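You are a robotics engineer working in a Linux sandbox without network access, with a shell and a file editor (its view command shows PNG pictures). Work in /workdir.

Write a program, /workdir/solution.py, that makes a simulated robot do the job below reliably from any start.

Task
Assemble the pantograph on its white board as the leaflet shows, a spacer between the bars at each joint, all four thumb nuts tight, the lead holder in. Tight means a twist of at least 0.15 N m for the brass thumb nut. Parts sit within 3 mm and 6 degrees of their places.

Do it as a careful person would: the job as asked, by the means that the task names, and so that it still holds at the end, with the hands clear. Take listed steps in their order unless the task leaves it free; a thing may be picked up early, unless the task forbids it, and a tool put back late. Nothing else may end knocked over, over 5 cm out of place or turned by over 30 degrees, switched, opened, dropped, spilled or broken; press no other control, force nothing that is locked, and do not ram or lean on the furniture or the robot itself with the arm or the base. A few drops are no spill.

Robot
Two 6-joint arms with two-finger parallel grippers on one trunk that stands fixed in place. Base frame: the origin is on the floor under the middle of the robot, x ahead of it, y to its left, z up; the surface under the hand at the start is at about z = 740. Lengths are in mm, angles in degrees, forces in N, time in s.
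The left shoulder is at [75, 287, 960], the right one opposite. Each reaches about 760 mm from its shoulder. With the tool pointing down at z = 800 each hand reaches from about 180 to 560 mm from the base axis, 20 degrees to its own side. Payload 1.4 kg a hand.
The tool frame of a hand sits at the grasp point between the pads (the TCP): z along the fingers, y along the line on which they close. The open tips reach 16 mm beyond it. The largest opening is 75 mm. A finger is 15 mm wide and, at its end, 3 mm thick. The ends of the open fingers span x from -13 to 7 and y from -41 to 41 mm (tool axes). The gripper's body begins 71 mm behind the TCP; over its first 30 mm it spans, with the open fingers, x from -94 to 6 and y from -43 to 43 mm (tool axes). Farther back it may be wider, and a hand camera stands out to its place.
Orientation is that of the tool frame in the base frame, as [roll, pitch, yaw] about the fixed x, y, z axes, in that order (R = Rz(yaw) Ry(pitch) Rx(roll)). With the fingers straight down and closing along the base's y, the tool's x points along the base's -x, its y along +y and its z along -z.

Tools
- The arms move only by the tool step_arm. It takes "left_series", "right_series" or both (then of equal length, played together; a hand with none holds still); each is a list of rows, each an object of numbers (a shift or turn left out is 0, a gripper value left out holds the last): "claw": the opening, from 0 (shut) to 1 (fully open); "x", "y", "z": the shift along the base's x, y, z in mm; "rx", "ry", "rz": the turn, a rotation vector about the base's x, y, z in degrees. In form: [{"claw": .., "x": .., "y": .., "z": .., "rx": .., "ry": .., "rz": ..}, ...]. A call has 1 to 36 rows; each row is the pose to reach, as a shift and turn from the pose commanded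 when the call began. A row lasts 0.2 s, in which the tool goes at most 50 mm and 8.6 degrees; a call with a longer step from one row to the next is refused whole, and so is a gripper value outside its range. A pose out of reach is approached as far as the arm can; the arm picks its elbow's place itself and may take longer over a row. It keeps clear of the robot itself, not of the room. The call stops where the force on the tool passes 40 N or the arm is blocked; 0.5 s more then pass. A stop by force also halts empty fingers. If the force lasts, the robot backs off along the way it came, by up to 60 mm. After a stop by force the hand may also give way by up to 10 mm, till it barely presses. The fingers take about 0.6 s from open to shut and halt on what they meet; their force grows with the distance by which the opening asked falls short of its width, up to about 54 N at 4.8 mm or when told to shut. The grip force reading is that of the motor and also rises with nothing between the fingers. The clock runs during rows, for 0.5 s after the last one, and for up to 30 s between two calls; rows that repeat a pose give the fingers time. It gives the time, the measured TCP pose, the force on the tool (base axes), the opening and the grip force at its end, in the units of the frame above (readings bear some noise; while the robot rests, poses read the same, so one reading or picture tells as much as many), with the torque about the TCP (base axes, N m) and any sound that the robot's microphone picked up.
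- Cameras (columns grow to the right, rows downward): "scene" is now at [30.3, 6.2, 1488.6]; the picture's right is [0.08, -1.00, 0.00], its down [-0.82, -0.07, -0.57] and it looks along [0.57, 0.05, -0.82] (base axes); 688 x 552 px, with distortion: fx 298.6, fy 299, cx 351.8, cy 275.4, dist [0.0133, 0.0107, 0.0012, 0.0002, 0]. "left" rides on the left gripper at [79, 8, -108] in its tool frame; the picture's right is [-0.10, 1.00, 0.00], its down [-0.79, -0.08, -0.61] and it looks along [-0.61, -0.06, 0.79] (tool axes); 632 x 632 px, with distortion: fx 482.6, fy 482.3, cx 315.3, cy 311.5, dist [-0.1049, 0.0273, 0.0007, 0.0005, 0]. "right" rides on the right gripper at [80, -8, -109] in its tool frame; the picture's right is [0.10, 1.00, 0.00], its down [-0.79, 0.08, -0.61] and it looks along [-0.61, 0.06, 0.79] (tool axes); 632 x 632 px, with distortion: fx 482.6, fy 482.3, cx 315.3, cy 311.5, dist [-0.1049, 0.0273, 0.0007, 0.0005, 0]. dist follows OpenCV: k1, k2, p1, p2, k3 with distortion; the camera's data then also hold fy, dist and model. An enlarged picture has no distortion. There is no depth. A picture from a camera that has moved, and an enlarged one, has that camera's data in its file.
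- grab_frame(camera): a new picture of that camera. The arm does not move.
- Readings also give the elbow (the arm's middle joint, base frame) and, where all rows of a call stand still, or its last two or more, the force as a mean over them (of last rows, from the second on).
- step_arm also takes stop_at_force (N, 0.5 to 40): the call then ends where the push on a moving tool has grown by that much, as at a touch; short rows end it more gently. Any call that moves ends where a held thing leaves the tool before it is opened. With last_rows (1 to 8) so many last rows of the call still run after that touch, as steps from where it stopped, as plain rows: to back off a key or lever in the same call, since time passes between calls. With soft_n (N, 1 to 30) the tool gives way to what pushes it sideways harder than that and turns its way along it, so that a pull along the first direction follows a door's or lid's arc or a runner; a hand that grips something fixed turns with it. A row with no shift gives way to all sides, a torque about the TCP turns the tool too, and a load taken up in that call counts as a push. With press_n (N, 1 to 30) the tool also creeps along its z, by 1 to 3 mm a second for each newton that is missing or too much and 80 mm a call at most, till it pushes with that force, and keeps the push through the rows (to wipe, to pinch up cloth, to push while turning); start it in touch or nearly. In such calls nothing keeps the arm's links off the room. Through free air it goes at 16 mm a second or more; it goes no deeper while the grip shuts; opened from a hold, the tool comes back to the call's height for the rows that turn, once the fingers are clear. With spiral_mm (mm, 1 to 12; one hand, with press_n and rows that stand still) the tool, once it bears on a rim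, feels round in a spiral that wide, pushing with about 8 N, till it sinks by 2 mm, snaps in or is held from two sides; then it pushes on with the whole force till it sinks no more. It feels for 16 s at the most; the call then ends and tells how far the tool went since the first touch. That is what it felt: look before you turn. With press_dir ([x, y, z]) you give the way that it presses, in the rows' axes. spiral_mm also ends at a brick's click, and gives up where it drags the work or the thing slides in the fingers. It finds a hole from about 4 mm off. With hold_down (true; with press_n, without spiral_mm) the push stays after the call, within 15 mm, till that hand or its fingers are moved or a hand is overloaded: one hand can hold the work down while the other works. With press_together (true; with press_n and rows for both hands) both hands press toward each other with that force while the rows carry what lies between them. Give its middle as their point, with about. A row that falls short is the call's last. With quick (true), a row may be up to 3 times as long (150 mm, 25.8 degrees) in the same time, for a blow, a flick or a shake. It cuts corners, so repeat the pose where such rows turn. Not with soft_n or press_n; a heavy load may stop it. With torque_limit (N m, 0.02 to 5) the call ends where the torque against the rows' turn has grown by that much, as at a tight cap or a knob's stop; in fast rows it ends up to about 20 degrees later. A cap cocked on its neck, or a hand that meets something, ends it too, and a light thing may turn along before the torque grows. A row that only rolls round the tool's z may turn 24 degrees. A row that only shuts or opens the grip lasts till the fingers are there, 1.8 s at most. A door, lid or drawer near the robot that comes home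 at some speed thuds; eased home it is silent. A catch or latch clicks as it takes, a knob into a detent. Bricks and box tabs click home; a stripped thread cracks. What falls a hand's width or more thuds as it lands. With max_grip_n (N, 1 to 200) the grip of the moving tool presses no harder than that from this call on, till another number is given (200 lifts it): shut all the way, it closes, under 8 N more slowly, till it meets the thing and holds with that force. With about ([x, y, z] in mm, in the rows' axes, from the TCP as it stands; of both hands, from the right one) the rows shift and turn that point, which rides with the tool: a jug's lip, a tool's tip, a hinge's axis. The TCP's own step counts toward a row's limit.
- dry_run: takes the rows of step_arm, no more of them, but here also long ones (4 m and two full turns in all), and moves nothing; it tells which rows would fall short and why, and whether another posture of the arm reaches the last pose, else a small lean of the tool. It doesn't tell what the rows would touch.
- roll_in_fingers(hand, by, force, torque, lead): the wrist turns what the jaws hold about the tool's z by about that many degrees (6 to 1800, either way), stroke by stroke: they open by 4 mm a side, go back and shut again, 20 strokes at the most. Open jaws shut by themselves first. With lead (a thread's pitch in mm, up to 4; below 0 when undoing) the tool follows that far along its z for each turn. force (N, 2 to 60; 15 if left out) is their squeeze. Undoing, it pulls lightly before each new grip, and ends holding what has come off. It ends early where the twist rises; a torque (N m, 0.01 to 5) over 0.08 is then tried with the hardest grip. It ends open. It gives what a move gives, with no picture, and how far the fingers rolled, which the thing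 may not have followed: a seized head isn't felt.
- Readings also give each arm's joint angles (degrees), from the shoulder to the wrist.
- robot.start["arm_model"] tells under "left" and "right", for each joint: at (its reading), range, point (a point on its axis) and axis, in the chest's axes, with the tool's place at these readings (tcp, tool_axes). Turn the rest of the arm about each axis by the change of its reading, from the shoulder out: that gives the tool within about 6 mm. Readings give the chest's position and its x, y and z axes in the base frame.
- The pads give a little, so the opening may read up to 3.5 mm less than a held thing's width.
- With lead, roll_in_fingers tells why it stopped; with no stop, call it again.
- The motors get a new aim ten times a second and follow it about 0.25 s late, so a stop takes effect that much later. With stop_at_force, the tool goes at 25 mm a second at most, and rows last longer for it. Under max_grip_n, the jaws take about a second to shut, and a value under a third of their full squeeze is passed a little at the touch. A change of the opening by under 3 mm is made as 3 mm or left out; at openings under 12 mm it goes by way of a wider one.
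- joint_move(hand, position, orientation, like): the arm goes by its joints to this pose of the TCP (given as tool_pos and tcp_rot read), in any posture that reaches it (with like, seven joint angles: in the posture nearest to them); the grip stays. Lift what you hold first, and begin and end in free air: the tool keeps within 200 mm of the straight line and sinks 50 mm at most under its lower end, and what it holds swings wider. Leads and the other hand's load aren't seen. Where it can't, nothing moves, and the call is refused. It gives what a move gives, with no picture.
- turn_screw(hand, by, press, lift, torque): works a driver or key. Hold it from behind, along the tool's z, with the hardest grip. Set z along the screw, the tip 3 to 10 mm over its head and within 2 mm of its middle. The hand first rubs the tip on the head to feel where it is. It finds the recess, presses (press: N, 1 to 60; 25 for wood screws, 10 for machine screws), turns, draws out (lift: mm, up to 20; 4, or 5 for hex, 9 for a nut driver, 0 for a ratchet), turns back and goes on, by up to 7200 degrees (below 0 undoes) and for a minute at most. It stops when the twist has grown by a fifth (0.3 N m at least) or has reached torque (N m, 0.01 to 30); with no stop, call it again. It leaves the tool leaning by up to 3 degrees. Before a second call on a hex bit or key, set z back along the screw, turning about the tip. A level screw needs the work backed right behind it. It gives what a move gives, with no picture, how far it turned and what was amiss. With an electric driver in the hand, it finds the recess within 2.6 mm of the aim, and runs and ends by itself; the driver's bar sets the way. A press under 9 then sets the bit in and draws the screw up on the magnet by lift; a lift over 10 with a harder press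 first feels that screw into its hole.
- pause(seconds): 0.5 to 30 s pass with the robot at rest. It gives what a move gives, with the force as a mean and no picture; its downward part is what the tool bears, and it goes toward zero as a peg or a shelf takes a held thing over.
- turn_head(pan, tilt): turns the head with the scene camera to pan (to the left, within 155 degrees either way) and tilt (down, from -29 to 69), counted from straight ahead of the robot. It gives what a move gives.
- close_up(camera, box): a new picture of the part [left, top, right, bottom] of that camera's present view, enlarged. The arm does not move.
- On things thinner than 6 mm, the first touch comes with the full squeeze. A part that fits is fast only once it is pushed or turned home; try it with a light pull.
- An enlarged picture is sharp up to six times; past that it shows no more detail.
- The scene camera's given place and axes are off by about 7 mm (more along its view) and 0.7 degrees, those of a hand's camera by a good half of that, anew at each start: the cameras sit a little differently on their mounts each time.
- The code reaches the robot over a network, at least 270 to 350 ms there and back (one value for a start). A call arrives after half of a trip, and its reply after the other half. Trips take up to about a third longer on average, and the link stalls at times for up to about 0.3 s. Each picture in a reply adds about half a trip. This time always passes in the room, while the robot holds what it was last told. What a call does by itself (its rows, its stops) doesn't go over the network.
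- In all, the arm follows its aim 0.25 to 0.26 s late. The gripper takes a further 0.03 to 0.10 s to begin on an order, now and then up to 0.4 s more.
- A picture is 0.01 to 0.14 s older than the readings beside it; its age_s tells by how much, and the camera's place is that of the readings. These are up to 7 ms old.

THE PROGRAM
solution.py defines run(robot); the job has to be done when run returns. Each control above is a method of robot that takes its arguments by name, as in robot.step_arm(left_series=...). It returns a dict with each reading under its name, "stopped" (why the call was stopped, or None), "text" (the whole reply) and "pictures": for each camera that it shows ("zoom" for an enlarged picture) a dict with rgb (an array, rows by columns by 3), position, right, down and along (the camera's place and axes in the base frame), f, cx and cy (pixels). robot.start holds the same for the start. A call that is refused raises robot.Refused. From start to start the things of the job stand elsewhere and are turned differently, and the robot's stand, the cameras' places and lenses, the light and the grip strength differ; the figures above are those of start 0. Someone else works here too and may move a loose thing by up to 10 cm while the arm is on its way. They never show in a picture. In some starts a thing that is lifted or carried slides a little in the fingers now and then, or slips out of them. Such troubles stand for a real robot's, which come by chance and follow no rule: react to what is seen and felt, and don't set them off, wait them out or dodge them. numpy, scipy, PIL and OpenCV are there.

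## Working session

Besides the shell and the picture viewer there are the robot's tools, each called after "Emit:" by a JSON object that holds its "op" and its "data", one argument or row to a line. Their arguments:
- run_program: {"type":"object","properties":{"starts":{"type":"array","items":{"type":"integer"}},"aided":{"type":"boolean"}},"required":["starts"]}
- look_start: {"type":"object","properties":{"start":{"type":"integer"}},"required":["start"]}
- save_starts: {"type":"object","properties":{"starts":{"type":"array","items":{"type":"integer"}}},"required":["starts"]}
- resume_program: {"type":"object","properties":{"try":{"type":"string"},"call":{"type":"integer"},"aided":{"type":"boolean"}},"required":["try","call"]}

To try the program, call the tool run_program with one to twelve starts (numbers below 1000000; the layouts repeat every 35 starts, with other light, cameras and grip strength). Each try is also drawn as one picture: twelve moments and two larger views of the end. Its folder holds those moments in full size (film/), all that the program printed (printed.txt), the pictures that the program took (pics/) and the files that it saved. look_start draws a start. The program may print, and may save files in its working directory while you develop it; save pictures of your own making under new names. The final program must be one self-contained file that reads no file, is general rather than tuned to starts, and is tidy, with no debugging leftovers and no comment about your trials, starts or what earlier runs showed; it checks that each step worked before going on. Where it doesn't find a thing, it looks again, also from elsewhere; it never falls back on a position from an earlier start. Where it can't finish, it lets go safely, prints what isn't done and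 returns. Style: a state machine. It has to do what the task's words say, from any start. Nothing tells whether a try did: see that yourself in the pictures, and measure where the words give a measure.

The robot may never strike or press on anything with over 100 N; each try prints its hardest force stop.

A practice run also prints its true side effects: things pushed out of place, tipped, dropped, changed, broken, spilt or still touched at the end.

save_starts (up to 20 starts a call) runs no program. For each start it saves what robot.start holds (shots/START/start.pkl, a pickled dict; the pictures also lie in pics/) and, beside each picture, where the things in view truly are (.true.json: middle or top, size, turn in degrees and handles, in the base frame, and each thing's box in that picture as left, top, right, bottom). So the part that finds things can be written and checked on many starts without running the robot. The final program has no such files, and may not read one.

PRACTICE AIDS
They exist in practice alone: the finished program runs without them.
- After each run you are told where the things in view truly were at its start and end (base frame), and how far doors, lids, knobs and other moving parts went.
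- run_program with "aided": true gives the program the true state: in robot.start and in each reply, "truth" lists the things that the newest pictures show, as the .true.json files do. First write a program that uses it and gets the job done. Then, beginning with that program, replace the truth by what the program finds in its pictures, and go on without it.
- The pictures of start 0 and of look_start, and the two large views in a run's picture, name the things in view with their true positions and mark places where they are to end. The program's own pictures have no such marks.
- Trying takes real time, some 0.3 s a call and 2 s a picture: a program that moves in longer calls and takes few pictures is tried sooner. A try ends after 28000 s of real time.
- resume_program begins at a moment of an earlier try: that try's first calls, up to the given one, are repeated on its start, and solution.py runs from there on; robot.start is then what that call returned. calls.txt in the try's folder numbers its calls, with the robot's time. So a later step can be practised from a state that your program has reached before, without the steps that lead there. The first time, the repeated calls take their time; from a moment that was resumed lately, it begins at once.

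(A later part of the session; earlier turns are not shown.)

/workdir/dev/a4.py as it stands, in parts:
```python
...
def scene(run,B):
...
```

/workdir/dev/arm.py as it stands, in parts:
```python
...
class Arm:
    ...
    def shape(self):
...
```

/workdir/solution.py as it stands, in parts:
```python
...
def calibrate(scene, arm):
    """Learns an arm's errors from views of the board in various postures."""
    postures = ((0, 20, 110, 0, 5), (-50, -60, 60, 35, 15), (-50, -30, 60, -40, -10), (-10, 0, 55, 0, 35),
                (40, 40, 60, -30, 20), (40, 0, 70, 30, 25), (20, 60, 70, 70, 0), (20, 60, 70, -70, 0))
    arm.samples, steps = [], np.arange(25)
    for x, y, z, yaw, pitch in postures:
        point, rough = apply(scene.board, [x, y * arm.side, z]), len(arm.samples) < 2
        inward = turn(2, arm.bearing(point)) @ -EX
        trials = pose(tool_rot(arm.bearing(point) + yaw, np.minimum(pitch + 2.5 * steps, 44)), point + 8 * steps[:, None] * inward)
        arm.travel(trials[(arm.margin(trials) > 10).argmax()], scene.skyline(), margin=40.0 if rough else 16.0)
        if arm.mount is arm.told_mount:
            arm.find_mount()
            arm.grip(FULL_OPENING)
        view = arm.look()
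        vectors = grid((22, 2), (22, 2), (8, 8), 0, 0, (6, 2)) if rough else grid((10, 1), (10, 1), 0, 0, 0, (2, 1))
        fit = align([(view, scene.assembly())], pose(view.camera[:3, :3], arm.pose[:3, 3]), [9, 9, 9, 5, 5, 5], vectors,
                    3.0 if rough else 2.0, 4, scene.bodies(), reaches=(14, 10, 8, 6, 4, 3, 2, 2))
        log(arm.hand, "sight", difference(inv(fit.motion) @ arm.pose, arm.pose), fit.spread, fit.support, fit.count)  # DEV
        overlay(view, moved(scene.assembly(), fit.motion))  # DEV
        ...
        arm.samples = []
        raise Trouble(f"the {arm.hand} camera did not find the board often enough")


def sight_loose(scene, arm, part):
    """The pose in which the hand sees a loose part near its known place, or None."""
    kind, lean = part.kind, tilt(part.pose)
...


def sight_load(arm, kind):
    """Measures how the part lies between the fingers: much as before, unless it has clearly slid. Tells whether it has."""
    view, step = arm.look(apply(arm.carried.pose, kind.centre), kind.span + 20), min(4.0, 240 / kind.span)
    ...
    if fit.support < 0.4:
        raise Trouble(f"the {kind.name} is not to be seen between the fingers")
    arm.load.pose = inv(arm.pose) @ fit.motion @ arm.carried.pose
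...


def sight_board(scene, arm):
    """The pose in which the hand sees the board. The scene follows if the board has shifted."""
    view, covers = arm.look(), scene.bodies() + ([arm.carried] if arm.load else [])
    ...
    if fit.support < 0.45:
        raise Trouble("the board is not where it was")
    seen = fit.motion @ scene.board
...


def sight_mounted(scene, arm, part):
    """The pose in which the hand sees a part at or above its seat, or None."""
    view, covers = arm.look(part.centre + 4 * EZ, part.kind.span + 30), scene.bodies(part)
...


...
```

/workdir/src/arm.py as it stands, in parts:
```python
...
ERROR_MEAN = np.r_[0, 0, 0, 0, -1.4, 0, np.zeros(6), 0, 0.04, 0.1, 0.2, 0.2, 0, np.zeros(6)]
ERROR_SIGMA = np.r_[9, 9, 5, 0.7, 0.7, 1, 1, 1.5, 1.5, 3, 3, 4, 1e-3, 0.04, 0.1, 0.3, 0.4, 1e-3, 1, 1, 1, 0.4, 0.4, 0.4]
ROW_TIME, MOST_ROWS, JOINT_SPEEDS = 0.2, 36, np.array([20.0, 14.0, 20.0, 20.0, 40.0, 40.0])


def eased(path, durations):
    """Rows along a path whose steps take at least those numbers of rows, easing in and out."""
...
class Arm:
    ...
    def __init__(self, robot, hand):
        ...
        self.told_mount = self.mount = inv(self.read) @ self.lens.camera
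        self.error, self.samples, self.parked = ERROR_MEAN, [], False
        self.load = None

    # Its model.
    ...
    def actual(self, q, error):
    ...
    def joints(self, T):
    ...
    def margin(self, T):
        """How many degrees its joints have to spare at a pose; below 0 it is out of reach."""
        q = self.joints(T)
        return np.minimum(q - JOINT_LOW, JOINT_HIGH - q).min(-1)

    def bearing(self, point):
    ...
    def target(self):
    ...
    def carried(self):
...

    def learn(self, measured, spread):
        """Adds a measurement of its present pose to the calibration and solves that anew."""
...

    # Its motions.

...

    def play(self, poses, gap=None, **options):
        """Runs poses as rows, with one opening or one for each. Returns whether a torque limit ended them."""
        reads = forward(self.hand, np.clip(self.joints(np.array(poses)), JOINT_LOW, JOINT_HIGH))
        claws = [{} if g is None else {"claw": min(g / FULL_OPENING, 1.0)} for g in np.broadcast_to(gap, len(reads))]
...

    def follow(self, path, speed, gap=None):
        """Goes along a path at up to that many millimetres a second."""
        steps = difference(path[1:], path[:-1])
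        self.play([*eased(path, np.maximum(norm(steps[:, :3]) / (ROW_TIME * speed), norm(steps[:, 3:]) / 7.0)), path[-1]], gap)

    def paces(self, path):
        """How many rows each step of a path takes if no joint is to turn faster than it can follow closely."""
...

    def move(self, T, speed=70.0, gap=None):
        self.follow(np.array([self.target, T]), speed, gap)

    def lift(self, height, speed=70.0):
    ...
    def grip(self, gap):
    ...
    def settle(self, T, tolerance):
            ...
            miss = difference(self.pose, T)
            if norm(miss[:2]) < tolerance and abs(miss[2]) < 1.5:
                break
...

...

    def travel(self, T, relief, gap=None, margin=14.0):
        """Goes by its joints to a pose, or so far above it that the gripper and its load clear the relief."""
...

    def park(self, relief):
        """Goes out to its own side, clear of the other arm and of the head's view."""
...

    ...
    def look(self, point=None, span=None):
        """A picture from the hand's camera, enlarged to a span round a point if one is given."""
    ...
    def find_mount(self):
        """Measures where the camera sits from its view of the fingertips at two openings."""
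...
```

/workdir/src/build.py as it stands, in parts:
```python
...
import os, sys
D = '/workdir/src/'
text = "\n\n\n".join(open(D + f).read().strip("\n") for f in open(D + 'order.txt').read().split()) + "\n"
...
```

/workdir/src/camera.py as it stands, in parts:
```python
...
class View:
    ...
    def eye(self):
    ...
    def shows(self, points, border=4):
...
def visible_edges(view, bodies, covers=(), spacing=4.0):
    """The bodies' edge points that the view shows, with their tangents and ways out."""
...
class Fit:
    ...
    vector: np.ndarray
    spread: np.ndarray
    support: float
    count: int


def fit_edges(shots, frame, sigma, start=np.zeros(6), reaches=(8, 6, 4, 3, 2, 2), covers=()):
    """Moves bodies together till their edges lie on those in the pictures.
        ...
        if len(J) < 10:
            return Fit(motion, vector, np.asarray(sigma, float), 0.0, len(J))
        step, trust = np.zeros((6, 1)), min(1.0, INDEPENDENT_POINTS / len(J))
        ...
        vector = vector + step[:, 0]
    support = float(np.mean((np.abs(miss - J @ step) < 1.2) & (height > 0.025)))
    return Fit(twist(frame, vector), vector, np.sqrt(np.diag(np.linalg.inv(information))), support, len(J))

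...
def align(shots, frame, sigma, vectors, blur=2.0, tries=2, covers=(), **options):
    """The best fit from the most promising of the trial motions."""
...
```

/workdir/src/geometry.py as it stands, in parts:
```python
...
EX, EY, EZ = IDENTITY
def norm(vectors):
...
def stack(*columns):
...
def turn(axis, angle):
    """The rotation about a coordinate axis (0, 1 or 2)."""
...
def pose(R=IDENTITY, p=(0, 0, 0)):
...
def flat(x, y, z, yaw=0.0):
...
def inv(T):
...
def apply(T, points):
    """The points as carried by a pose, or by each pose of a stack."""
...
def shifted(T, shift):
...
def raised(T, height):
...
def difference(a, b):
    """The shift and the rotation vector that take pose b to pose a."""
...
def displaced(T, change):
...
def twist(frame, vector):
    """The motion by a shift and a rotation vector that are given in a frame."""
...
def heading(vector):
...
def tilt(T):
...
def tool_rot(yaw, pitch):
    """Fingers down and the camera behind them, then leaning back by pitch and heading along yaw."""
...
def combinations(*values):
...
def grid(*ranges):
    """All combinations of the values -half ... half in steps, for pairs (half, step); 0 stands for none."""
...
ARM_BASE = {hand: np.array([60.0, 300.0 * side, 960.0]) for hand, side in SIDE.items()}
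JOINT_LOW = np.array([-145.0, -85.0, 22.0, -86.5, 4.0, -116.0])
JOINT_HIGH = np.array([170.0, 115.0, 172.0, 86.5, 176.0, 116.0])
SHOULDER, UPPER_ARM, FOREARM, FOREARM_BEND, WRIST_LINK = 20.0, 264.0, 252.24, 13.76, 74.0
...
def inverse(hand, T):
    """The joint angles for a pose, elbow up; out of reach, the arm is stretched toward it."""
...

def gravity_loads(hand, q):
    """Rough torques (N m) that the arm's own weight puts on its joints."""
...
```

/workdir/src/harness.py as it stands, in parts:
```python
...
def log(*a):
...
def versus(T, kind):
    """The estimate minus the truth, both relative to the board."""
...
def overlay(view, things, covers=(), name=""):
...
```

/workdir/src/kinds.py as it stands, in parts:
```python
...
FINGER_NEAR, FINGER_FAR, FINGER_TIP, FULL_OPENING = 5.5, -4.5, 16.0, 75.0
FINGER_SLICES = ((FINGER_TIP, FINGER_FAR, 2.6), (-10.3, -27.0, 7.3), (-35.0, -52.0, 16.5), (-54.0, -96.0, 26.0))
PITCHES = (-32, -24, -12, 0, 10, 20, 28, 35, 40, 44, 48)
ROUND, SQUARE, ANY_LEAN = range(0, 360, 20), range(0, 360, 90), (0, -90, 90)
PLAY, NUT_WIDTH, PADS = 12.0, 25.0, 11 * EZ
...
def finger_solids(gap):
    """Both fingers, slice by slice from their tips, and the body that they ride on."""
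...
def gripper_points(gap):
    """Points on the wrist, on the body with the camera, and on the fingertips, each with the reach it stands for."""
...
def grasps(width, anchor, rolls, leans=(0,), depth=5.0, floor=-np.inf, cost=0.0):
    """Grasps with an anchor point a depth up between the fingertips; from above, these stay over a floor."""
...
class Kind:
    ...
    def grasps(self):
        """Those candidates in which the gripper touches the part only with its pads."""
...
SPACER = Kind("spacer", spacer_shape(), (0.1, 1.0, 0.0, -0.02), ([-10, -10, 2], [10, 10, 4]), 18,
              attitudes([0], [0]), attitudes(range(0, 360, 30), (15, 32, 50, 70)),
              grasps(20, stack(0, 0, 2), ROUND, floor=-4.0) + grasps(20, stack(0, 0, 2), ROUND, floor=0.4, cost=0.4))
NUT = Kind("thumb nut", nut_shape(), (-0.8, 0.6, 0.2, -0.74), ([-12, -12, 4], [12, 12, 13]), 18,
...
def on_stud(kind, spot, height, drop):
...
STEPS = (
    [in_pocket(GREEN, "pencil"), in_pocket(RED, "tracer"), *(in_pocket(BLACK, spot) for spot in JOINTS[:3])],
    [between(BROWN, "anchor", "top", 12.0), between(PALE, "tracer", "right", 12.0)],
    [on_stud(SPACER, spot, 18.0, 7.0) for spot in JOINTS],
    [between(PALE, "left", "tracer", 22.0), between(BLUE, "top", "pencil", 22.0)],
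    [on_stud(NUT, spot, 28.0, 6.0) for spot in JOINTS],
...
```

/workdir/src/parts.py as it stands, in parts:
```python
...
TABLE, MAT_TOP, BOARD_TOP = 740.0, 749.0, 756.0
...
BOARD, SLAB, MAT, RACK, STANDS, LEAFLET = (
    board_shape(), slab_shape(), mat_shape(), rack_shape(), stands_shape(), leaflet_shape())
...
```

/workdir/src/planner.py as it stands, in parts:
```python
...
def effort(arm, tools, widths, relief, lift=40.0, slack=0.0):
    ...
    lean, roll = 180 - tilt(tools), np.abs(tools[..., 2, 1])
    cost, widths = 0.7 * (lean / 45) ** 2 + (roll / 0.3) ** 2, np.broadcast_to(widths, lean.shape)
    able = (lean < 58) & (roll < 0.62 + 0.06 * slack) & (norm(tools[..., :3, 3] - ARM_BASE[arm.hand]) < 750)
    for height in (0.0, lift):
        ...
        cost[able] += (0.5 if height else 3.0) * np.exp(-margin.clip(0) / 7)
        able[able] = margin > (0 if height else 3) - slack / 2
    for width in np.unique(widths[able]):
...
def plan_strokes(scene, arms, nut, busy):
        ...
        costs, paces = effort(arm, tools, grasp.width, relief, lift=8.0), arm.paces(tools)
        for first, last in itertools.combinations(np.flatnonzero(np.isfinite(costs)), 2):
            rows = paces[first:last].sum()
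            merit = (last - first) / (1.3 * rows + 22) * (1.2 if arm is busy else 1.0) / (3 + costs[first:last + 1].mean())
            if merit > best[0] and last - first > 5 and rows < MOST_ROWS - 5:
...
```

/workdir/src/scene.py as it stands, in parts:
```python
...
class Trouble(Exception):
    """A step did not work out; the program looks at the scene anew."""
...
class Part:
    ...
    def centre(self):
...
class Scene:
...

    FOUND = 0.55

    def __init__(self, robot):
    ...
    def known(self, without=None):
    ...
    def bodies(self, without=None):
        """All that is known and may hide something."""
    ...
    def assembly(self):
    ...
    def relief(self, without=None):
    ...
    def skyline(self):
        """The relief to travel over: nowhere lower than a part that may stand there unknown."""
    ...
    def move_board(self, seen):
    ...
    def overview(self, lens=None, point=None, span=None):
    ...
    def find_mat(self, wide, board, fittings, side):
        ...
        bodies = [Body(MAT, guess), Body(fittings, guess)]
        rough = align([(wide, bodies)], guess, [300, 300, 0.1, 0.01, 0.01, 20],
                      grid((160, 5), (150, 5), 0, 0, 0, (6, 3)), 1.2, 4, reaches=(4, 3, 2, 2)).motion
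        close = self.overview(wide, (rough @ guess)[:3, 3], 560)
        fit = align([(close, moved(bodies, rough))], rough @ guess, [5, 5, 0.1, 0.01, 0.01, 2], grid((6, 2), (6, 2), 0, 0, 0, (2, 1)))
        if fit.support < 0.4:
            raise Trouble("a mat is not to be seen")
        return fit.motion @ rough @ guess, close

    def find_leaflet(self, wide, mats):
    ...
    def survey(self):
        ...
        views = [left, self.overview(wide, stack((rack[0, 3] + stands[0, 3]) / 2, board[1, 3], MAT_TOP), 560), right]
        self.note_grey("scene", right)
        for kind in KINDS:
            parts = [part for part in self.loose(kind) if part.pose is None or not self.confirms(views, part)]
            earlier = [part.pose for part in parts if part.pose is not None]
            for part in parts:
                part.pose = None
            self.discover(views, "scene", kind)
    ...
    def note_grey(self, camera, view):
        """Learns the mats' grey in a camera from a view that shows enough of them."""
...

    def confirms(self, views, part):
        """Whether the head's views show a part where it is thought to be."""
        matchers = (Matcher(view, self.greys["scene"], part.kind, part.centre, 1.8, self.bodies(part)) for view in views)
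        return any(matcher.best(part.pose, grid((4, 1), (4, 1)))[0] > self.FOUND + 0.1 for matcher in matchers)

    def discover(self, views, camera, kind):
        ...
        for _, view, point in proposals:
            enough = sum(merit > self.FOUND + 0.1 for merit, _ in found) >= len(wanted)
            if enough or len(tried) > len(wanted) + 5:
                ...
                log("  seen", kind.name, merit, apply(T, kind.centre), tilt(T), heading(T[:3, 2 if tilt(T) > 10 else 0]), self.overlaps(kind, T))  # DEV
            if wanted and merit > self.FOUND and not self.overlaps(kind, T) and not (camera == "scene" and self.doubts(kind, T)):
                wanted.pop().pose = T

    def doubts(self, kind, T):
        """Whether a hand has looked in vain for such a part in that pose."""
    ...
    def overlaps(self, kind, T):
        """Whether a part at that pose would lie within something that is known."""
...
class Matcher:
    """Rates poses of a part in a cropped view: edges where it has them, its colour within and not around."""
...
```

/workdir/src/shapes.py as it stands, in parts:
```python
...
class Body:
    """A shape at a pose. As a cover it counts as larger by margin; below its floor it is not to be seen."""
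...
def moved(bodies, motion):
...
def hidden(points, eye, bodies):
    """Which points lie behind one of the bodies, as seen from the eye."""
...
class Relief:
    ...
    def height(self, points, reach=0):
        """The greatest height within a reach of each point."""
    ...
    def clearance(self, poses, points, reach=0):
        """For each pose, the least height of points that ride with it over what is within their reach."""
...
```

View /tmp/m.png

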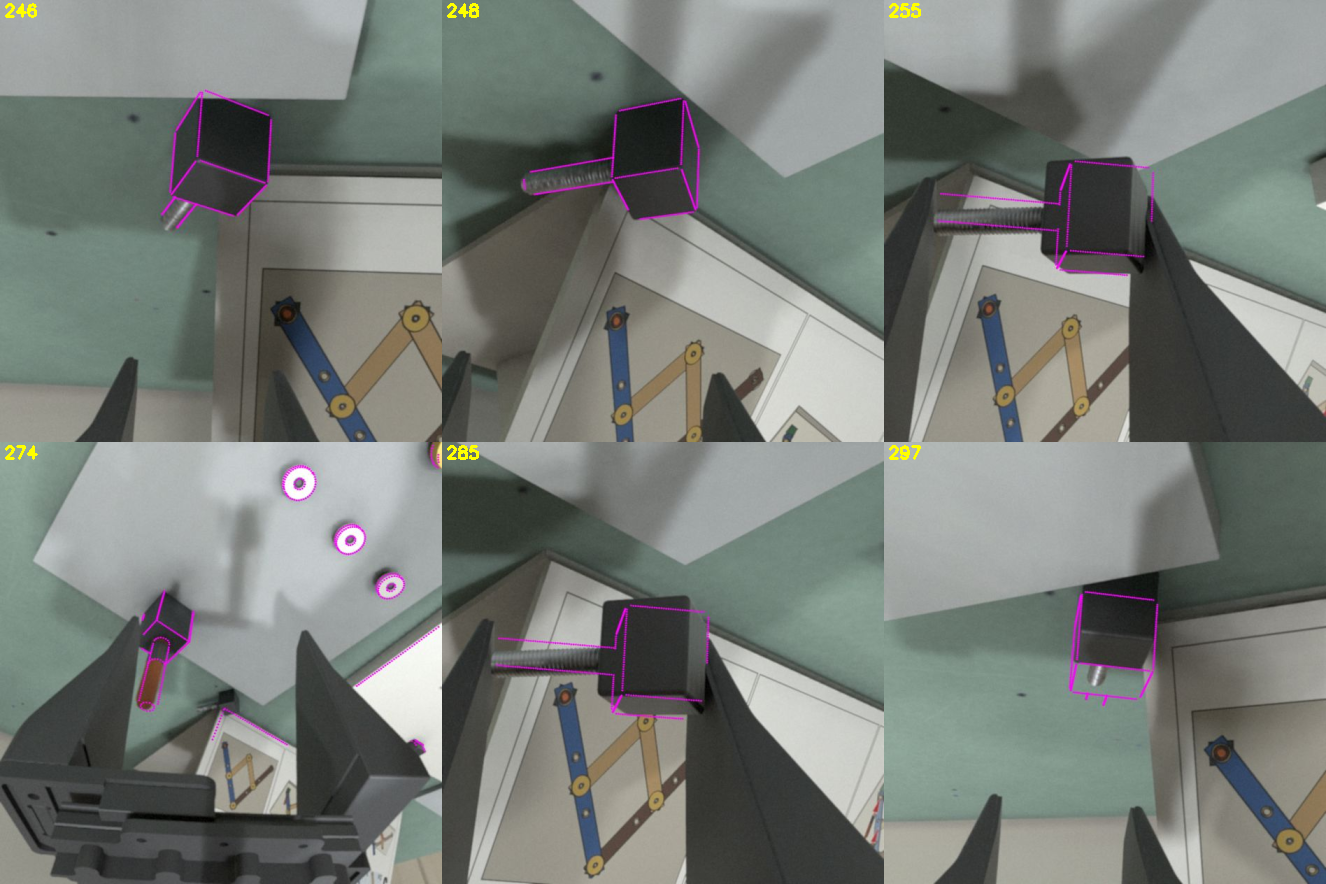

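```bash
cd /workdir; python3 - <<'E'
import re
def sub(f, a, b, n=1):
    p='/workdir/src/'+f; s=open(p).read()
    assert s.count(a)>=1, (f,a)
    assert n==0 or s.count(a)==n, (f,a,s.count(a))
    open(p,'w').write(s.replace(a,b))

# geometry
sub('geometry.py','JOINT_LOW = np.array([-145.0, -85.0, 22.0,','JOINT_LOW = np.array([-145.0, -85.0, 25.0,')
sub('geometry.py','''def gravity_loads(hand, q):''','''def feasible(q):
    """The nearest joint angles within their ranges; a bent elbow draws the tool in and leaves it its height."""
    lack = np.maximum(JOINT_LOW[2] - q[..., 2:3], 0)
    return np.clip(q + lack * [0, -0.49, 1, -0.51, 0, 0], JOINT_LOW, JOINT_HIGH)


def stretch(elbow):
    """The length of the arm from its shoulder to its wrist link."""
    return (UPPER_ARM + FOREARM) * np.cos(np.radians(elbow - FOREARM_BEND) / 2)


def gravity_loads(hand, q):''')

# camera
sub('camera.py','''    spread: np.ndarray
''','''    covariance: np.ndarray
''')
sub('camera.py','return Fit(motion, vector, np.asarray(sigma, float), 0.0, len(J))','return Fit(motion, vector, np.linalg.inv(prior), 0.0, len(J))')
sub('camera.py','(np.abs(miss - J @ step) < 1.2)','(np.abs(miss - J @ step) < 0.6 * reaches[-1])')
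sub('camera.py','np.sqrt(np.diag(np.linalg.inv(information))), support','np.linalg.inv(information), support')

# kinds
sub('kinds.py','PITCHES = (-32, -24, -12, 0, 10, 20, 28, 35, 40, 44, 48)','PITCHES = (-32, -24, -12, 0, 10, 20, 28, 35, 40, 44, 48, 52)')
sub('kinds.py','grasps(20, stack(0, 0, 2), ROUND, floor=-4.0) + grasps','grasps(20, stack(0, 0, 2), ROUND, depth=6.5, floor=-5.0) + grasps')
sub('kinds.py','on_stud(SPACER, spot, 18.0, 7.0)','on_stud(SPACER, spot, 18.0, 8.0)')

# arm
sub('arm.py','''ROW_TIME, MOST_ROWS,''','''REPEATABILITY = np.diag([0.8, 0.8, 0.45, 0.14, 0.14, 0.14]) ** 2
ROW_TIME, MOST_ROWS,''')
sub('arm.py','''        self.error, self.samples, self.parked = ERROR_MEAN, [], False
        self.load = None
''','''        self.error, self.samples, self.load, self.parked = ERROR_MEAN, [], None, False
''')
sub('arm.py','''        """How many degrees its joints have to spare at a pose; below 0 it is out of reach."""
        q = self.joints(T)
        return np.minimum(q - JOINT_LOW, JOINT_HIGH - q).min(-1)
''','''        """The least that it has to spare at a pose, in degrees of a joint or millimetres of reach."""
        q = self.joints(T)
        return np.minimum(np.minimum(q - JOINT_LOW, JOINT_HIGH - q).min(-1), stretch(JOINT_LOW[2]) - stretch(q[..., 2]))
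''')
s=open('/workdir/src/arm.py').read()
a=s.index('    def learn('); b=s.index('    # Its motions.')
s=s[:a]+'''    def learn(self, measured, covariance):
        """Adds a measurement of its present pose to the calibration and solves that anew."""
        self.samples.append((inverse(self.hand, self.read), measured, np.linalg.cholesky(np.linalg.inv(covariance + REPEATABILITY))))
        q, true, weights = map(np.array, zip(*self.samples))
        prior = np.diag(ERROR_SIGMA ** -2.0)
        for _ in range(3):
            trials = np.array([self.actual(q, self.error + nudge) for nudge in np.r_[0.01 * np.eye(len(prior)), prior[:1] * 0]])
            misses = np.einsum("kni,nij->knj", difference(true, trials), weights)
            misses = (misses / np.sqrt(1 + (len(q) > 4) * norm(misses[-1])[:, None] ** 2 / 30)).reshape(len(misses), -1)
            J = (misses[-1] - misses[:-1]).T / 0.01
            self.error = self.error + np.linalg.solve(J.T @ J + prior, J.T @ misses[-1] - prior @ (self.error - ERROR_MEAN))

'''+s[b:]
a=s.index('    def follow('); b=s.index('    def paces(')
s=s[:a]+'''    def follow(self, path, speed, gap=None):
        """Goes along a path at up to that many millimetres a second."""
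        shifts, turns = norm(difference(path[1:], path[:-1]).reshape(-1, 2, 3)).T
        self.play([*eased(path, np.max([shifts / (ROW_TIME * speed), turns / 7.0, self.paces(path) / 2], 0)), path[-1]], gap)

'''+s[b:]
a=s.index('    def travel('); b=s.index('    def park(')
s=s[:a]+'''    def above(self, poses, relief, gap, margin=HEADROOM):
        """The poses, raised as far as it takes for the gripper and its load to clear the relief by a margin."""
        points = [points for points, _ in gripper_points(round(max(self.gap, gap or 0)))]
        points += [apply(self.load.pose, self.load.shape.skin)] if self.load else []
        return raised(poses, np.maximum(margin - relief.clearance(poses, np.concatenate(points), 20), 0))

    def travel(self, T, relief, gap=None, margin=HEADROOM):
        """Goes by its joints to a pose or above it, and higher on the way, where it follows its aim less closely."""
        path = self.actual(np.linspace(self.joints(self.target), feasible(self.joints(T)), 50), self.error)
        path[:, 2, 3] = np.linspace(path[0, 2, 3], path[-1, 2, 3], 50)
        way = np.r_[0, np.cumsum(norm(difference(path[1:], path[:-1]) * [1, 1, 0, 2, 2, 2]))]
        margins = margin + np.minimum(0.4 * np.minimum(way, way[-1] - way), 20)
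        for _ in range(2):
            heights = self.above(path, relief, gap, margins)[:, 2, 3]
            path[:, 2, 3] = np.minimum(np.maximum.accumulate(heights), np.maximum.accumulate(heights[::-1])[::-1])
            path = self.actual(feasible(self.joints(path)), self.error)
        self.follow(np.r_[self.target[None], path], 150.0, gap)

'''+s[b:]
open('/workdir/src/arm.py','w').write(s)
sub('arm.py','np.clip(self.joints(np.array(poses)), JOINT_LOW, JOINT_HIGH)','feasible(self.joints(np.array(poses)))')
sub('arm.py','''ROW_TIME, MOST_ROWS, JOINT_SPEEDS = 0.2, 36, np.array([20.0, 14.0, 20.0, 20.0, 40.0, 40.0])
''','''ROW_TIME, MOST_ROWS, JOINT_SPEEDS = 0.2, 36, np.array([20.0, 14.0, 20.0, 20.0, 40.0, 40.0])
HEADROOM = 15.0
''')
sub('arm.py','''            if norm(miss[:2]) < tolerance and abs(miss[2]) < 1.5:''','''            if norm(miss[:2]) < tolerance and -2.0 < miss[2] < 1.2:''')
sub('arm.py','''    def move(self, T, speed=70.0, gap=None):
        self.follow(np.array([self.target, T]), speed, gap)
''','''    def move(self, T, speed=70.0):
        self.follow(displaced(self.target, np.linspace(np.zeros(6), difference(T, self.target), 9)), speed)
''')

# planner
sub('planner.py','''    cost, widths = 0.7 * (lean / 45) ** 2 + (roll / 0.3) ** 2, np.broadcast_to(widths, lean.shape)
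''','''    cost = 0.7 * (lean / 45) ** 2 + ((lean - 44).clip(0) / 10) ** 2 + (roll / 0.3) ** 2
    widths = np.broadcast_to(widths, lean.shape)
''')
sub('planner.py','able[able] = margin > (0 if height else 3) - slack / 2','able[able] = margin > (0 if height else 3) - slack / 3')
sub('planner.py','''        for first, last in itertools.combinations(np.flatnonzero(np.isfinite(costs)), 2):''','''        for first, last in itertools.combinations(np.flatnonzero(np.isfinite(costs) & (arm.margin(tools) > 5)), 2):''')
sub('planner.py','(3 + costs[first:last + 1].mean())','(3 + costs[first:last + 1].max())')
E
cat src/t_job.py src/lib.py src/t_scenes.py
```

```text
import sys; sys.path.insert(0,'/workdir/src')
import lib
from lib import *
from t_plan import scene_of, R as R0
class Fake:
    Refused=KeyError
    def __init__(s):
        s.start=R0.start; s.t=0; s.calls=0; s.T={}; s.gap={h:75.0 for h in SIDE}
        for h in SIDE:
            r,p,y=s.start[h+'_tcp_rot']; s.T[h]=pose(turn(2,y)@turn(1,p)@turn(0,r),s.start[h+'_tool_pos'])
    def step_arm(s,**k):
        h=[h for h in SIDE if h+'_series' in k][0]; rows=k[h+'_series']; assert len(rows)<=36
        T0=s.T[h]; stopped=None; s.calls+=1; s.t+=0.85
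        for r in rows:
            T=displaced(T0,np.array([r[q] for q in ('x','y','z','rx','ry','rz')]))
            d=norm(difference(T,s.T[h]).reshape(2,3)); assert (d<np.array([50,8.6])*(3 if k.get('quick') else 1)).all(),d
            s.T[h]=T; s.t+=0.2
            if 'claw' in r:
                g=r['claw']*75 or ((NUT_WIDTH if job.state in (State.RUN_DOWN,State.TIGHTEN) else job.grasp.width)-1.4)
                s.t+=0.5*(g!=s.gap[h]); s.gap[h]=g
            if 'torque_limit' in k and job.nut.turned-r['rz']>2160+k['torque_limit']/0.0085: stopped='torque'; break
        out={'stopped':stopped,'text':''}
        for h in SIDE:
            out[h+'_tcp_rot']=Rotation.from_matrix(s.T[h][:3,:3]).as_euler('xyz',degrees=True); out[h+'_tool_pos']=s.T[h][:3,3]; out[h+'_finger_gap']=s.gap[h]
        return out
def pic(v):
    robot.t+=0.55; robot.calls+=1; return v
lib.sight_loose=lambda sc,a,p: pic(p.pose)
lib.sight_load=lambda a,k: pic(False)
lib.sight_board=lambda sc,a: pic(sc.board)
lib.sight_mounted=lambda sc,a,p: pic(p.pose)
lib.status=lambda a:''
last=[0,0]
out=[]
def cp(j):
    if VERB: print(f'{robot.calls} {robot.t:.0f} cpu {time.process_time():.0f}',j.state.name)
    if j.state in (State.SEEK,State.RECOVER) or len(GOALS)-len(j.open_goals())>=int(os.environ.get('N',99)):
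        out.append('FAIL' if j.state in (State.SEEK,State.RECOVER) else ''); raise StopIteration
lib.checkpoint=cp
VERB=sys.argv[1]=='v'
def lg(*a):
    if VERB and a[0] in ('FETCH','TIGHTEN','TROUBLE','CARRY'): print('    ',*a)
    if a[0]=='FETCH': out.append(f"{a[1].split()[0][:3]}{a[4]:.0f}{a[2][0].upper()}{a[8]:.0f}w{a[10]:.0f}"+(f"!s{a[12]}r{abs(a[16])*10:.0f}" if a[14] else ''))
    if a[0]=='CARRY': out[-1]+=f">{a[4]:.0f}"+('' if a[1] else '+')
    if a[0]=='TIGHTEN': out[-1]+=f"/{a[2][0]}{4*a[3]-4}p{a[4]:.0f}"
lib.log=lg
for n in sys.argv[2:]:
    robot=Fake(); job=Job(robot); job.scene=scene_of(int(n),flip=sys.argv[1]=='f'); job.state=State.CHOOSE; job.scene.survey=lambda:None; out.clear()
    for a in job.arms: a.samples=[1]
    t0=time.process_time()
    try: job.run()
    except StopIteration: pass
    print(n,'sim',round(robot.t),'cpu',round(time.process_time()-t0),*out,flush=True)
import os,json,glob,pickle,sys,time
from PIL import Image
sys.path.insert(0,'/workdir/dev')
from mont import mont
from layouts import layout
D='/workdir/src'
for _f in open(D+'/order.txt').read().split():
    exec(compile(open(D+'/'+_f).read(),_f,'exec'))
np.set_printoptions(suppress=True,linewidth=170,precision=2)
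def loadfile(f):
    p=json.load(open(f[:-4]+'.json')); p['rgb']=np.array(Image.open(f).convert('RGB')); return p
def loadpic(run,n):
    return loadfile(glob.glob(f'/workdir/runs/{run}*/pics/{n:03d}_*.png')[0])
def draw(view,bodies,covers=(),up=1,img=None,col=(255,0,255),gamma=0.8):
    if img is None:
        img=cv2.resize(((view.rgb/255.)**gamma*255).astype(np.uint8),None,fx=up,fy=up,interpolation=cv2.INTER_CUBIC)
    if bodies:
        p=view.project(visible_edges(view,bodies,covers)[0])
        for u in (p+0.5)*up-0.5: cv2.circle(img,(int(u[0]*16),int(u[1]*16)),10,col,-1,cv2.LINE_AA,4)
    return img
SURVEYS=(0,1,3,4,5,7,9,12,13,19,25,32)
def survey_pics(s):
    return [loadfile(f) for f in sorted(glob.glob(f'/workdir/runs/008_start{s}/pics/*.png'))[-4:]]
class FakeArm:
    def __init__(s,c):
        s.c=c; s.pose=c['pose']; s.gap=c['gap']; s.hand=c['hand']; s.load=None
    @property
    def carried(s): return Body(s.load.shape,s.pose@s.load.pose)
    def look(s,*a):
        v=View.of(loadfile(s.c['file'])); v.camera=s.c['camera']; v.covers=[Body(finger_solids(round(s.gap)),s.pose,1.0)]
        return v
def case(c):
    sc=Scene(None); sc.board=c['board']; sc.mats={globals()[k]:T for k,T in c['mats'].items()}; sc.leaflet=c['leaflet']; sc.front=c['front']; sc.greys=c['greys']
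    for p,(T,g) in zip(sc.parts,c['parts']): p.pose=T; p.goal=None if g is None else GOALS[g]
    arm=FakeArm(c); part=None if c['part'] is None else sc.parts[c['part']]
    if c['load'] is not None: arm.load=Body(part.kind.shape,c['load'])
    return sc,arm,part
def cases(run): return pickle.load(open(glob.glob(f'/workdir/cases/{run}*.pkl')[0],'rb'))
def log(*a): pass
def overlay(*a,**k): pass
def versus(*a): return ''
"""Dumps /tmp/scene{layout}.pkl from the CALIBRATE checkpoints of runs, and compares with the truth."""
import sys; sys.path.insert(0,'/workdir/src')
import lib
from lib import *
from t_plan import NAMES
class U(pickle.Unpickler):
    def persistent_load(s,key): return None if key=='SPY' else eval(key,vars(lib))
    def find_class(s,m,n): return getattr(lib,n) if hasattr(lib,n) and not m.startswith(('numpy','builtins')) else super().find_class(m,n)
def state(f): return U(open(f,'rb')).load()
if __name__=='__main__':
  for d in sorted(glob.glob(f'/workdir/runs/{sys.argv[1]}*')):
    n=int(d.split('start')[1])%35; sc=state(sorted(glob.glob(d+'/state_*CALIBRATE.pkl'))[0]).scene
    pickle.dump((sc.board,[sc.mats[RACK],sc.mats[STANDS]],sc.leaflet,sc.front,[p.pose for p in sc.parts]),open(f'/tmp/scene{n}.pkl','wb'))
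    L=layout(n); b=[t for t in L if t['name']=='pantograph board'][0]; off=np.r_[np.array(b['centre'][:2])-sc.board[:2,3],0]; out=[]
    for t in L:
        k=NAMES.get(t['name'])
        if k is None: continue
        s=k.shape.skin; c=(s.min(0)+s.max(0))/2
        ps=[p for p in sc.parts if p.kind is k and p.pose is not None]
        p=min(ps,key=lambda p:norm(apply(p.pose,c)+off-t['centre'])); e=apply(p.pose,c)+off-t['centre']
        if norm(e)>4 or t['tilt']>3 or tilt(p.pose)>3: out.append(f"{t['name'][:5]}{np.round(e)} tilt {t['tilt']}/{tilt(p.pose):.0f} hd {heading(p.pose[:3,2]):.0f}")
    print(n,'off',off[:2].round(),'missing',[p.kind.name for p in sc.missing()],*out)
```

```bash
cd /workdir; cat > src/sight.py <<'E'
# ---------------------------------------------------------------- close looks from a hand

def refit(view, bodies, frame, covers, *searches):
    """Aligns bodies by searches that grow ever wider, for as long as the fit is poor and they clearly better it.

    A search is the support under which it is made, the expected size of the motion, and its trial motions.
    """
    scale, best = view.scale(frame[:3, 3]), None
    reaches = np.round(np.geomspace(max(1.3 * scale, 6), max(scale / 4, 2), 7)).astype(int)
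    for support, sigma, vectors in searches:
        if best is None or best.support < support:
            fit = align([(view, bodies)], frame, sigma, vectors, max(1.5, 0.5 * scale), 3, covers, reaches=reaches)
            log("    search", support, fit.support, fit.vector)  # DEV
            best = fit if best is None or fit.support > 1.3 * best.support else best
    return best


def calibrate(scene, arm):
    """Learns an arm's errors from views of the board and of the mat on its side, in various postures."""
    board, mat = scene.board, scene.mats[RACK if arm.side > 0 else STANDS]
    postures = ((board, 0, 20, 110, 0, 5), (board, -50, -60, 60, 35, 15), (board, -50, -30, 60, -40, -10),
                (board, -10, 0, 55, 0, 35), (board, 40, 40, 60, -30, 20), (board, 40, 0, 70, 30, 25),
                (board, 20, 60, 70, 70, 0), (board, 20, 60, 70, -70, 0),
                (mat, 30, -120, 90, 0, 15), (mat, -80, 0, 110, 0, -5), (mat, 30, 70, 110, 0, 15))
    arm.samples, steps = [], np.arange(25)
    for plate, x, y, z, yaw, pitch in postures:
        point, rough = apply(plate, [x, y * arm.side, z]), len(arm.samples) < 2
        inward = turn(2, arm.bearing(point)) @ -EX
        trials = pose(tool_rot(arm.bearing(point) + yaw, np.minimum(pitch + 2.5 * steps, 44)), point + 8 * steps[:, None] * inward)
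        arm.travel(trials[(arm.margin(trials) > 7).argmax()], scene.skyline(), margin=45.0 if rough else 16.0)
        if arm.mount is arm.told_mount:
            arm.find_mount()
            arm.grip(FULL_OPENING)
        sight_self(scene, arm, scene.assembly() if plate is board else [b for b in scene.bodies() if b.shape is not LEAFLET])
    log(arm.hand, "error", arm.error, scene.greys)  # DEV
    if len(arm.samples) < 6:
        raise Trouble(f"the {arm.hand} camera did not find the board often enough")


def sight_self(scene, arm, bodies):
    """Adds to an arm's calibration by a view of bodies whose poses are known."""
    view, covers, sigma = arm.look(), scene.bodies(), [9, 9, 9, 5, 5, 5]
    axis = view.camera[:3, 2]
    frame = pose(view.camera[:3, :3], view.eye + axis * min((BOARD_TOP - view.eye[2]) / min(axis[2], -0.1), 300))
    near, far = grid((14, 1), (14, 1), 0, 0, 0, (2, 1)), grid((36, 3), (36, 3), (16, 8), (7, 3.5), (7, 3.5), (6, 3))
    for vectors, blur in ((near, 2.0), (far, 4.0))[not arm.samples:]:
        rough = align([(view, bodies)], frame, sigma, vectors, blur, 5, covers, reaches=(14, 10, 8, 6, 4, 3, 2, 2))
        view.camera, taken = inv(rough.motion) @ view.camera, view.camera
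        log("    search", blur, rough.support, rough.vector)  # DEV
        overlay(view, bodies, covers)  # DEV
        view.camera = taken
        if rough.support > 0.62:
            fit = fit_edges([(view, moved(bodies, rough.motion))], pose(p=arm.pose[:3, 3]), sigma, reaches=(2,), covers=covers)
            view.camera = inv(fit.motion @ rough.motion) @ view.camera
            log(arm.hand, "sight", difference(view.camera @ inv(arm.mount), arm.pose), np.sqrt(np.diag(fit.covariance)), fit.support, fit.count)  # DEV
            arm.learn(view.camera @ inv(arm.mount), fit.covariance)
            return scene.note_grey(arm.hand, view)


def viewpoint(scene, arm, part, tool, skyline, gap):
    """A pose over everything, as near to a tool pose as gives the hand's camera a free view of a part."""
    back, aside, upright = combinations((0, 40, 80), (0, 30, -30, 60, -60), (0, 20)).T
    frame = flat(*tool[:3, 3], heading(tool[:3, 1]) - 90)
    poses, covers = arm.above(twist(frame, stack(-back, aside, 0, 0, upright, 0)) @ tool, skyline, gap), scene.bodies(part)
    views = [replace(arm.lens, camera=T @ arm.mount, covers=[Body(finger_solids(round(gap)), T, 1.0)]) for T in poses]
    shown = np.array([visible_edges(view, [part.body], covers, spacing=0).shape[1] for view in views])
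    merits = np.minimum(shown / max(shown.max(), 1), 0.7) - 0.001 * (back + abs(aside)) - 0.003 * upright - (arm.margin(poses) < -2)
    log("  viewpoint", back[merits.argmax()], aside[merits.argmax()], upright[merits.argmax()], shown[0], shown[merits.argmax()], shown.max())  # DEV
    return poses[merits.argmax()]


def sight_loose(scene, arm, part):
    """The pose in which the hand sees a loose part near its known place, or None."""
    kind, lean = part.kind, tilt(part.pose)
    view, step = arm.look(part.centre, kind.span + 30), min(6.0, 120 / kind.span)
    rocks = 8.0 if np.abs(lean - tilt(kind.level)).min() > 5 else 0.3
    spin, turns = (0.1, 0) if kind.turns > 4 and abs(lean - 90) > 85 else (8, (3 * step, step))
    fit = refit(view, [part.body], pose(p=part.centre), scene.bodies(part),
                (1.0, [6, 6, 1.5, rocks, rocks, spin], grid((10, 1), (10, 1), 0, 0, 0, turns)),
                (0.6, [9, 9, 6, rocks + 1, rocks + 1, spin], grid((18, 1.5), (18, 1.5), (9, 4.5), 0, 0, turns)))
    log("loose", kind.name, fit.vector, fit.support, fit.count, versus(fit.motion @ part.pose, kind))  # DEV
    overlay(view, moved([part.body], fit.motion), scene.bodies(part))  # DEV
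    return fit.motion @ part.pose if fit.support > 0.55 else None


def sight_load(arm, kind):
    """Measures how the part lies between the fingers: much as before, unless it has clearly slid. Tells whether it has."""
    view, step = arm.look(apply(arm.carried.pose, kind.centre), kind.span + 20), min(4.0, 240 / kind.span)
    askew = (6 * step, 1.5 * step)
    fit = refit(view, [arm.carried], arm.pose @ pose(p=PADS), (),
                (1.0, [1.2, 0.5, 1.2, 0.4, 0.5, 0.4], grid((2, 1), 0, (2, 1), 0, 0, 0)),
                (0.75, [4, 1, 4, 3, 10, 3], grid((9, 1), 0, (9, 1), 0, (5 * step, step), 0)),
                (0.5, [4, 2, 4, 10, 20, 10], grid((6, 1.5), (1.5, 1.5), (6, 1.5), askew, (40, 10), askew)))
    log("load", kind.name, fit.vector, fit.support, fit.count, versus(fit.motion @ arm.carried.pose, kind))  # DEV
    overlay(view, moved([arm.carried], fit.motion))  # DEV
    if fit.support < 0.4:
        raise Trouble(f"the {kind.name} is not to be seen between the fingers")
    arm.load.pose = inv(arm.pose) @ fit.motion @ arm.carried.pose
    return norm(fit.vector) > 2.5


def sight_board(scene, arm):
    """The pose in which the hand sees the board. The scene follows if the board has shifted."""
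    view, covers = arm.look(), scene.bodies() + ([arm.carried] if arm.load else [])
    fit = refit(view, scene.assembly(), pose(p=stack(*arm.pose[:2, 3], BOARD_TOP)), covers,
                (1.0, [4, 4, 0.8, 0.15, 0.15, 1.5], grid((8, 1), (8, 1), 0, 0, 0, (2, 0.5))),
                (0.6, [8, 8, 3, 1, 1, 3], grid((16, 1), (16, 1), (3, 3), 0, 0, (4, 1))))
    log("board", fit.vector, fit.support, fit.count)  # DEV
    overlay(view, moved(scene.assembly(), fit.motion), covers)  # DEV
    if fit.support < 0.45:
        raise Trouble("the board is not where it was")
    seen = fit.motion @ scene.board
    scene.move_board(seen)
    return seen


def sight_mounted(scene, arm, part):
    """The pose in which the hand sees a part at or above its seat, or None."""
    view, covers = arm.look(part.centre + 4 * EZ, part.kind.span + 30), scene.bodies(part)
    above = grid((1, 1), (1, 1), (9, 1), 0, (6, 1) if part.kind.long else 0, 0) + [0, 0, 7, 0, 0, 0]
    fit = refit(view, [part.body], part.pose, covers,
                (1.0, [1.2, 1.2, 0.7, 0.7, 0.7, 1], grid((2, 1), (2, 1), 0, 0, 0, 0)), (0.75, [1, 1, 8, 3, 4, 2], above))
    log("mounted", part.kind.name, fit.vector, fit.support, fit.count, versus(fit.motion @ part.pose, part.kind))  # DEV
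    overlay(view, moved([part.body], fit.motion), covers)  # DEV
    return fit.motion @ part.pose if fit.support > 0.45 else None
E
python3 - <<'E'
def sub(f, a, b, n=1):
    p='/workdir/src/'+f; s=open(p).read()
    assert s.count(a)>=1, (f,a)
    assert n==0 or s.count(a)==n, (f,a,s.count(a))
    open(p,'w').write(s.replace(a,b))
sub('sight.py','''        view.camera, taken = inv(rough.motion) @ view.camera, view.camera
        log("    search", blur, rough.support, rough.vector)  # DEV
        overlay(view, bodies, covers)  # DEV
        view.camera = taken
''','''        log("    search", blur, rough.support, rough.vector)  # DEV
        overlay(view, moved(bodies, rough.motion))  # DEV
''')
# scene
sub('scene.py','''        rough = align([(wide, bodies)], guess, [300, 300, 0.1, 0.01, 0.01, 20],
                      grid((160, 5), (150, 5), 0, 0, 0, (6, 3)), 1.2, 4, reaches=(4, 3, 2, 2)).motion
        close = self.overview(wide, (rough @ guess)[:3, 3], 560)
        fit = align([(close, moved(bodies, rough))], rough @ guess, [5, 5, 0.1, 0.01, 0.01, 2], grid((6, 2), (6, 2), 0, 0, 0, (2, 1)))
        if fit.support < 0.4:
            raise Trouble("a mat is not to be seen")
        return fit.motion @ rough @ guess, close
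''','''        for yaw in (6, 36):
            rough = align([(wide, bodies)], guess, [300, 300, 0.1, 0.01, 0.01, 20],
                          grid((160, 5), (150, 5), 0, 0, 0, (yaw, 3)), 1.2, 4, reaches=(4, 3, 2, 2)).motion
            close = self.overview(wide, (rough @ guess)[:3, 3], 560)
            fit = align([(close, moved(bodies, rough))], rough @ guess, [5, 5, 0.1, 0.01, 0.01, 2], grid((6, 2), (6, 2), 0, 0, 0, (2, 1)))
            log("mat", fit.support, fit.count, fit.vector)  # DEV
            if fit.support > 0.4:
                return fit.motion @ rough @ guess, close
        raise Trouble("a mat is not to be seen")
''')
sub('scene.py','''        self.note_grey("scene", right)
''','''        self.note_grey("scene", right)
        for part in self.parts:
            is_bare = part.goal in STEPS[0] and not hidden(part.centre[None], part.centre + 100 * EZ, self.bodies(part))[0]
            if is_bare and self.merit(views, part) < self.FOUND - 0.1:
                part.goal = None
''')
sub('scene.py','if part.pose is None or not self.confirms(views, part)]','if part.pose is None or self.merit(views, part) < self.SURE]')
sub('scene.py','''    def confirms(self, views, part):
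        """Whether the head's views show a part where it is thought to be."""
        matchers = (Matcher(view, self.greys["scene"], part.kind, part.centre, 1.8, self.bodies(part)) for view in views)
        return any(matcher.best(part.pose, grid((4, 1), (4, 1)))[0] > self.FOUND + 0.1 for matcher in matchers)
''','''    def merit(self, views, part):
        """How well the head's views show a part where it is thought to be."""
        matchers = (Matcher(view, self.greys["scene"], part.kind, part.centre, 1.8, self.bodies(part))
                    for view in views if view.shows(part.centre))
        merit = max((matcher.best(part.pose, grid((4, 1), (4, 1)))[0] for matcher in matchers), default=0.0)  # DEV
        log("  merit", part.kind.name, bool(part.goal), merit)  # DEV
        return merit  # DEV
        return max((matcher.best(part.pose, grid((4, 1), (4, 1)))[0] for matcher in matchers), default=0.0)
''')
sub('scene.py','    FOUND = 0.55\n','    FOUND, SURE = 0.55, 0.66\n')
sub('scene.py','sum(merit > self.FOUND + 0.1 for','sum(merit > self.SURE for')
sub('scene.py','''            if wanted and merit > self.FOUND and not self.overlaps(kind, T) and not (camera == "scene" and self.doubts(kind, T)):
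''','''            is_likely = merit > self.FOUND and not self.doubts(kind, T) if camera == "scene" else merit > self.SURE
            if wanted and is_likely and not self.overlaps(kind, T):
''')
E
```

```text
(no output)
```

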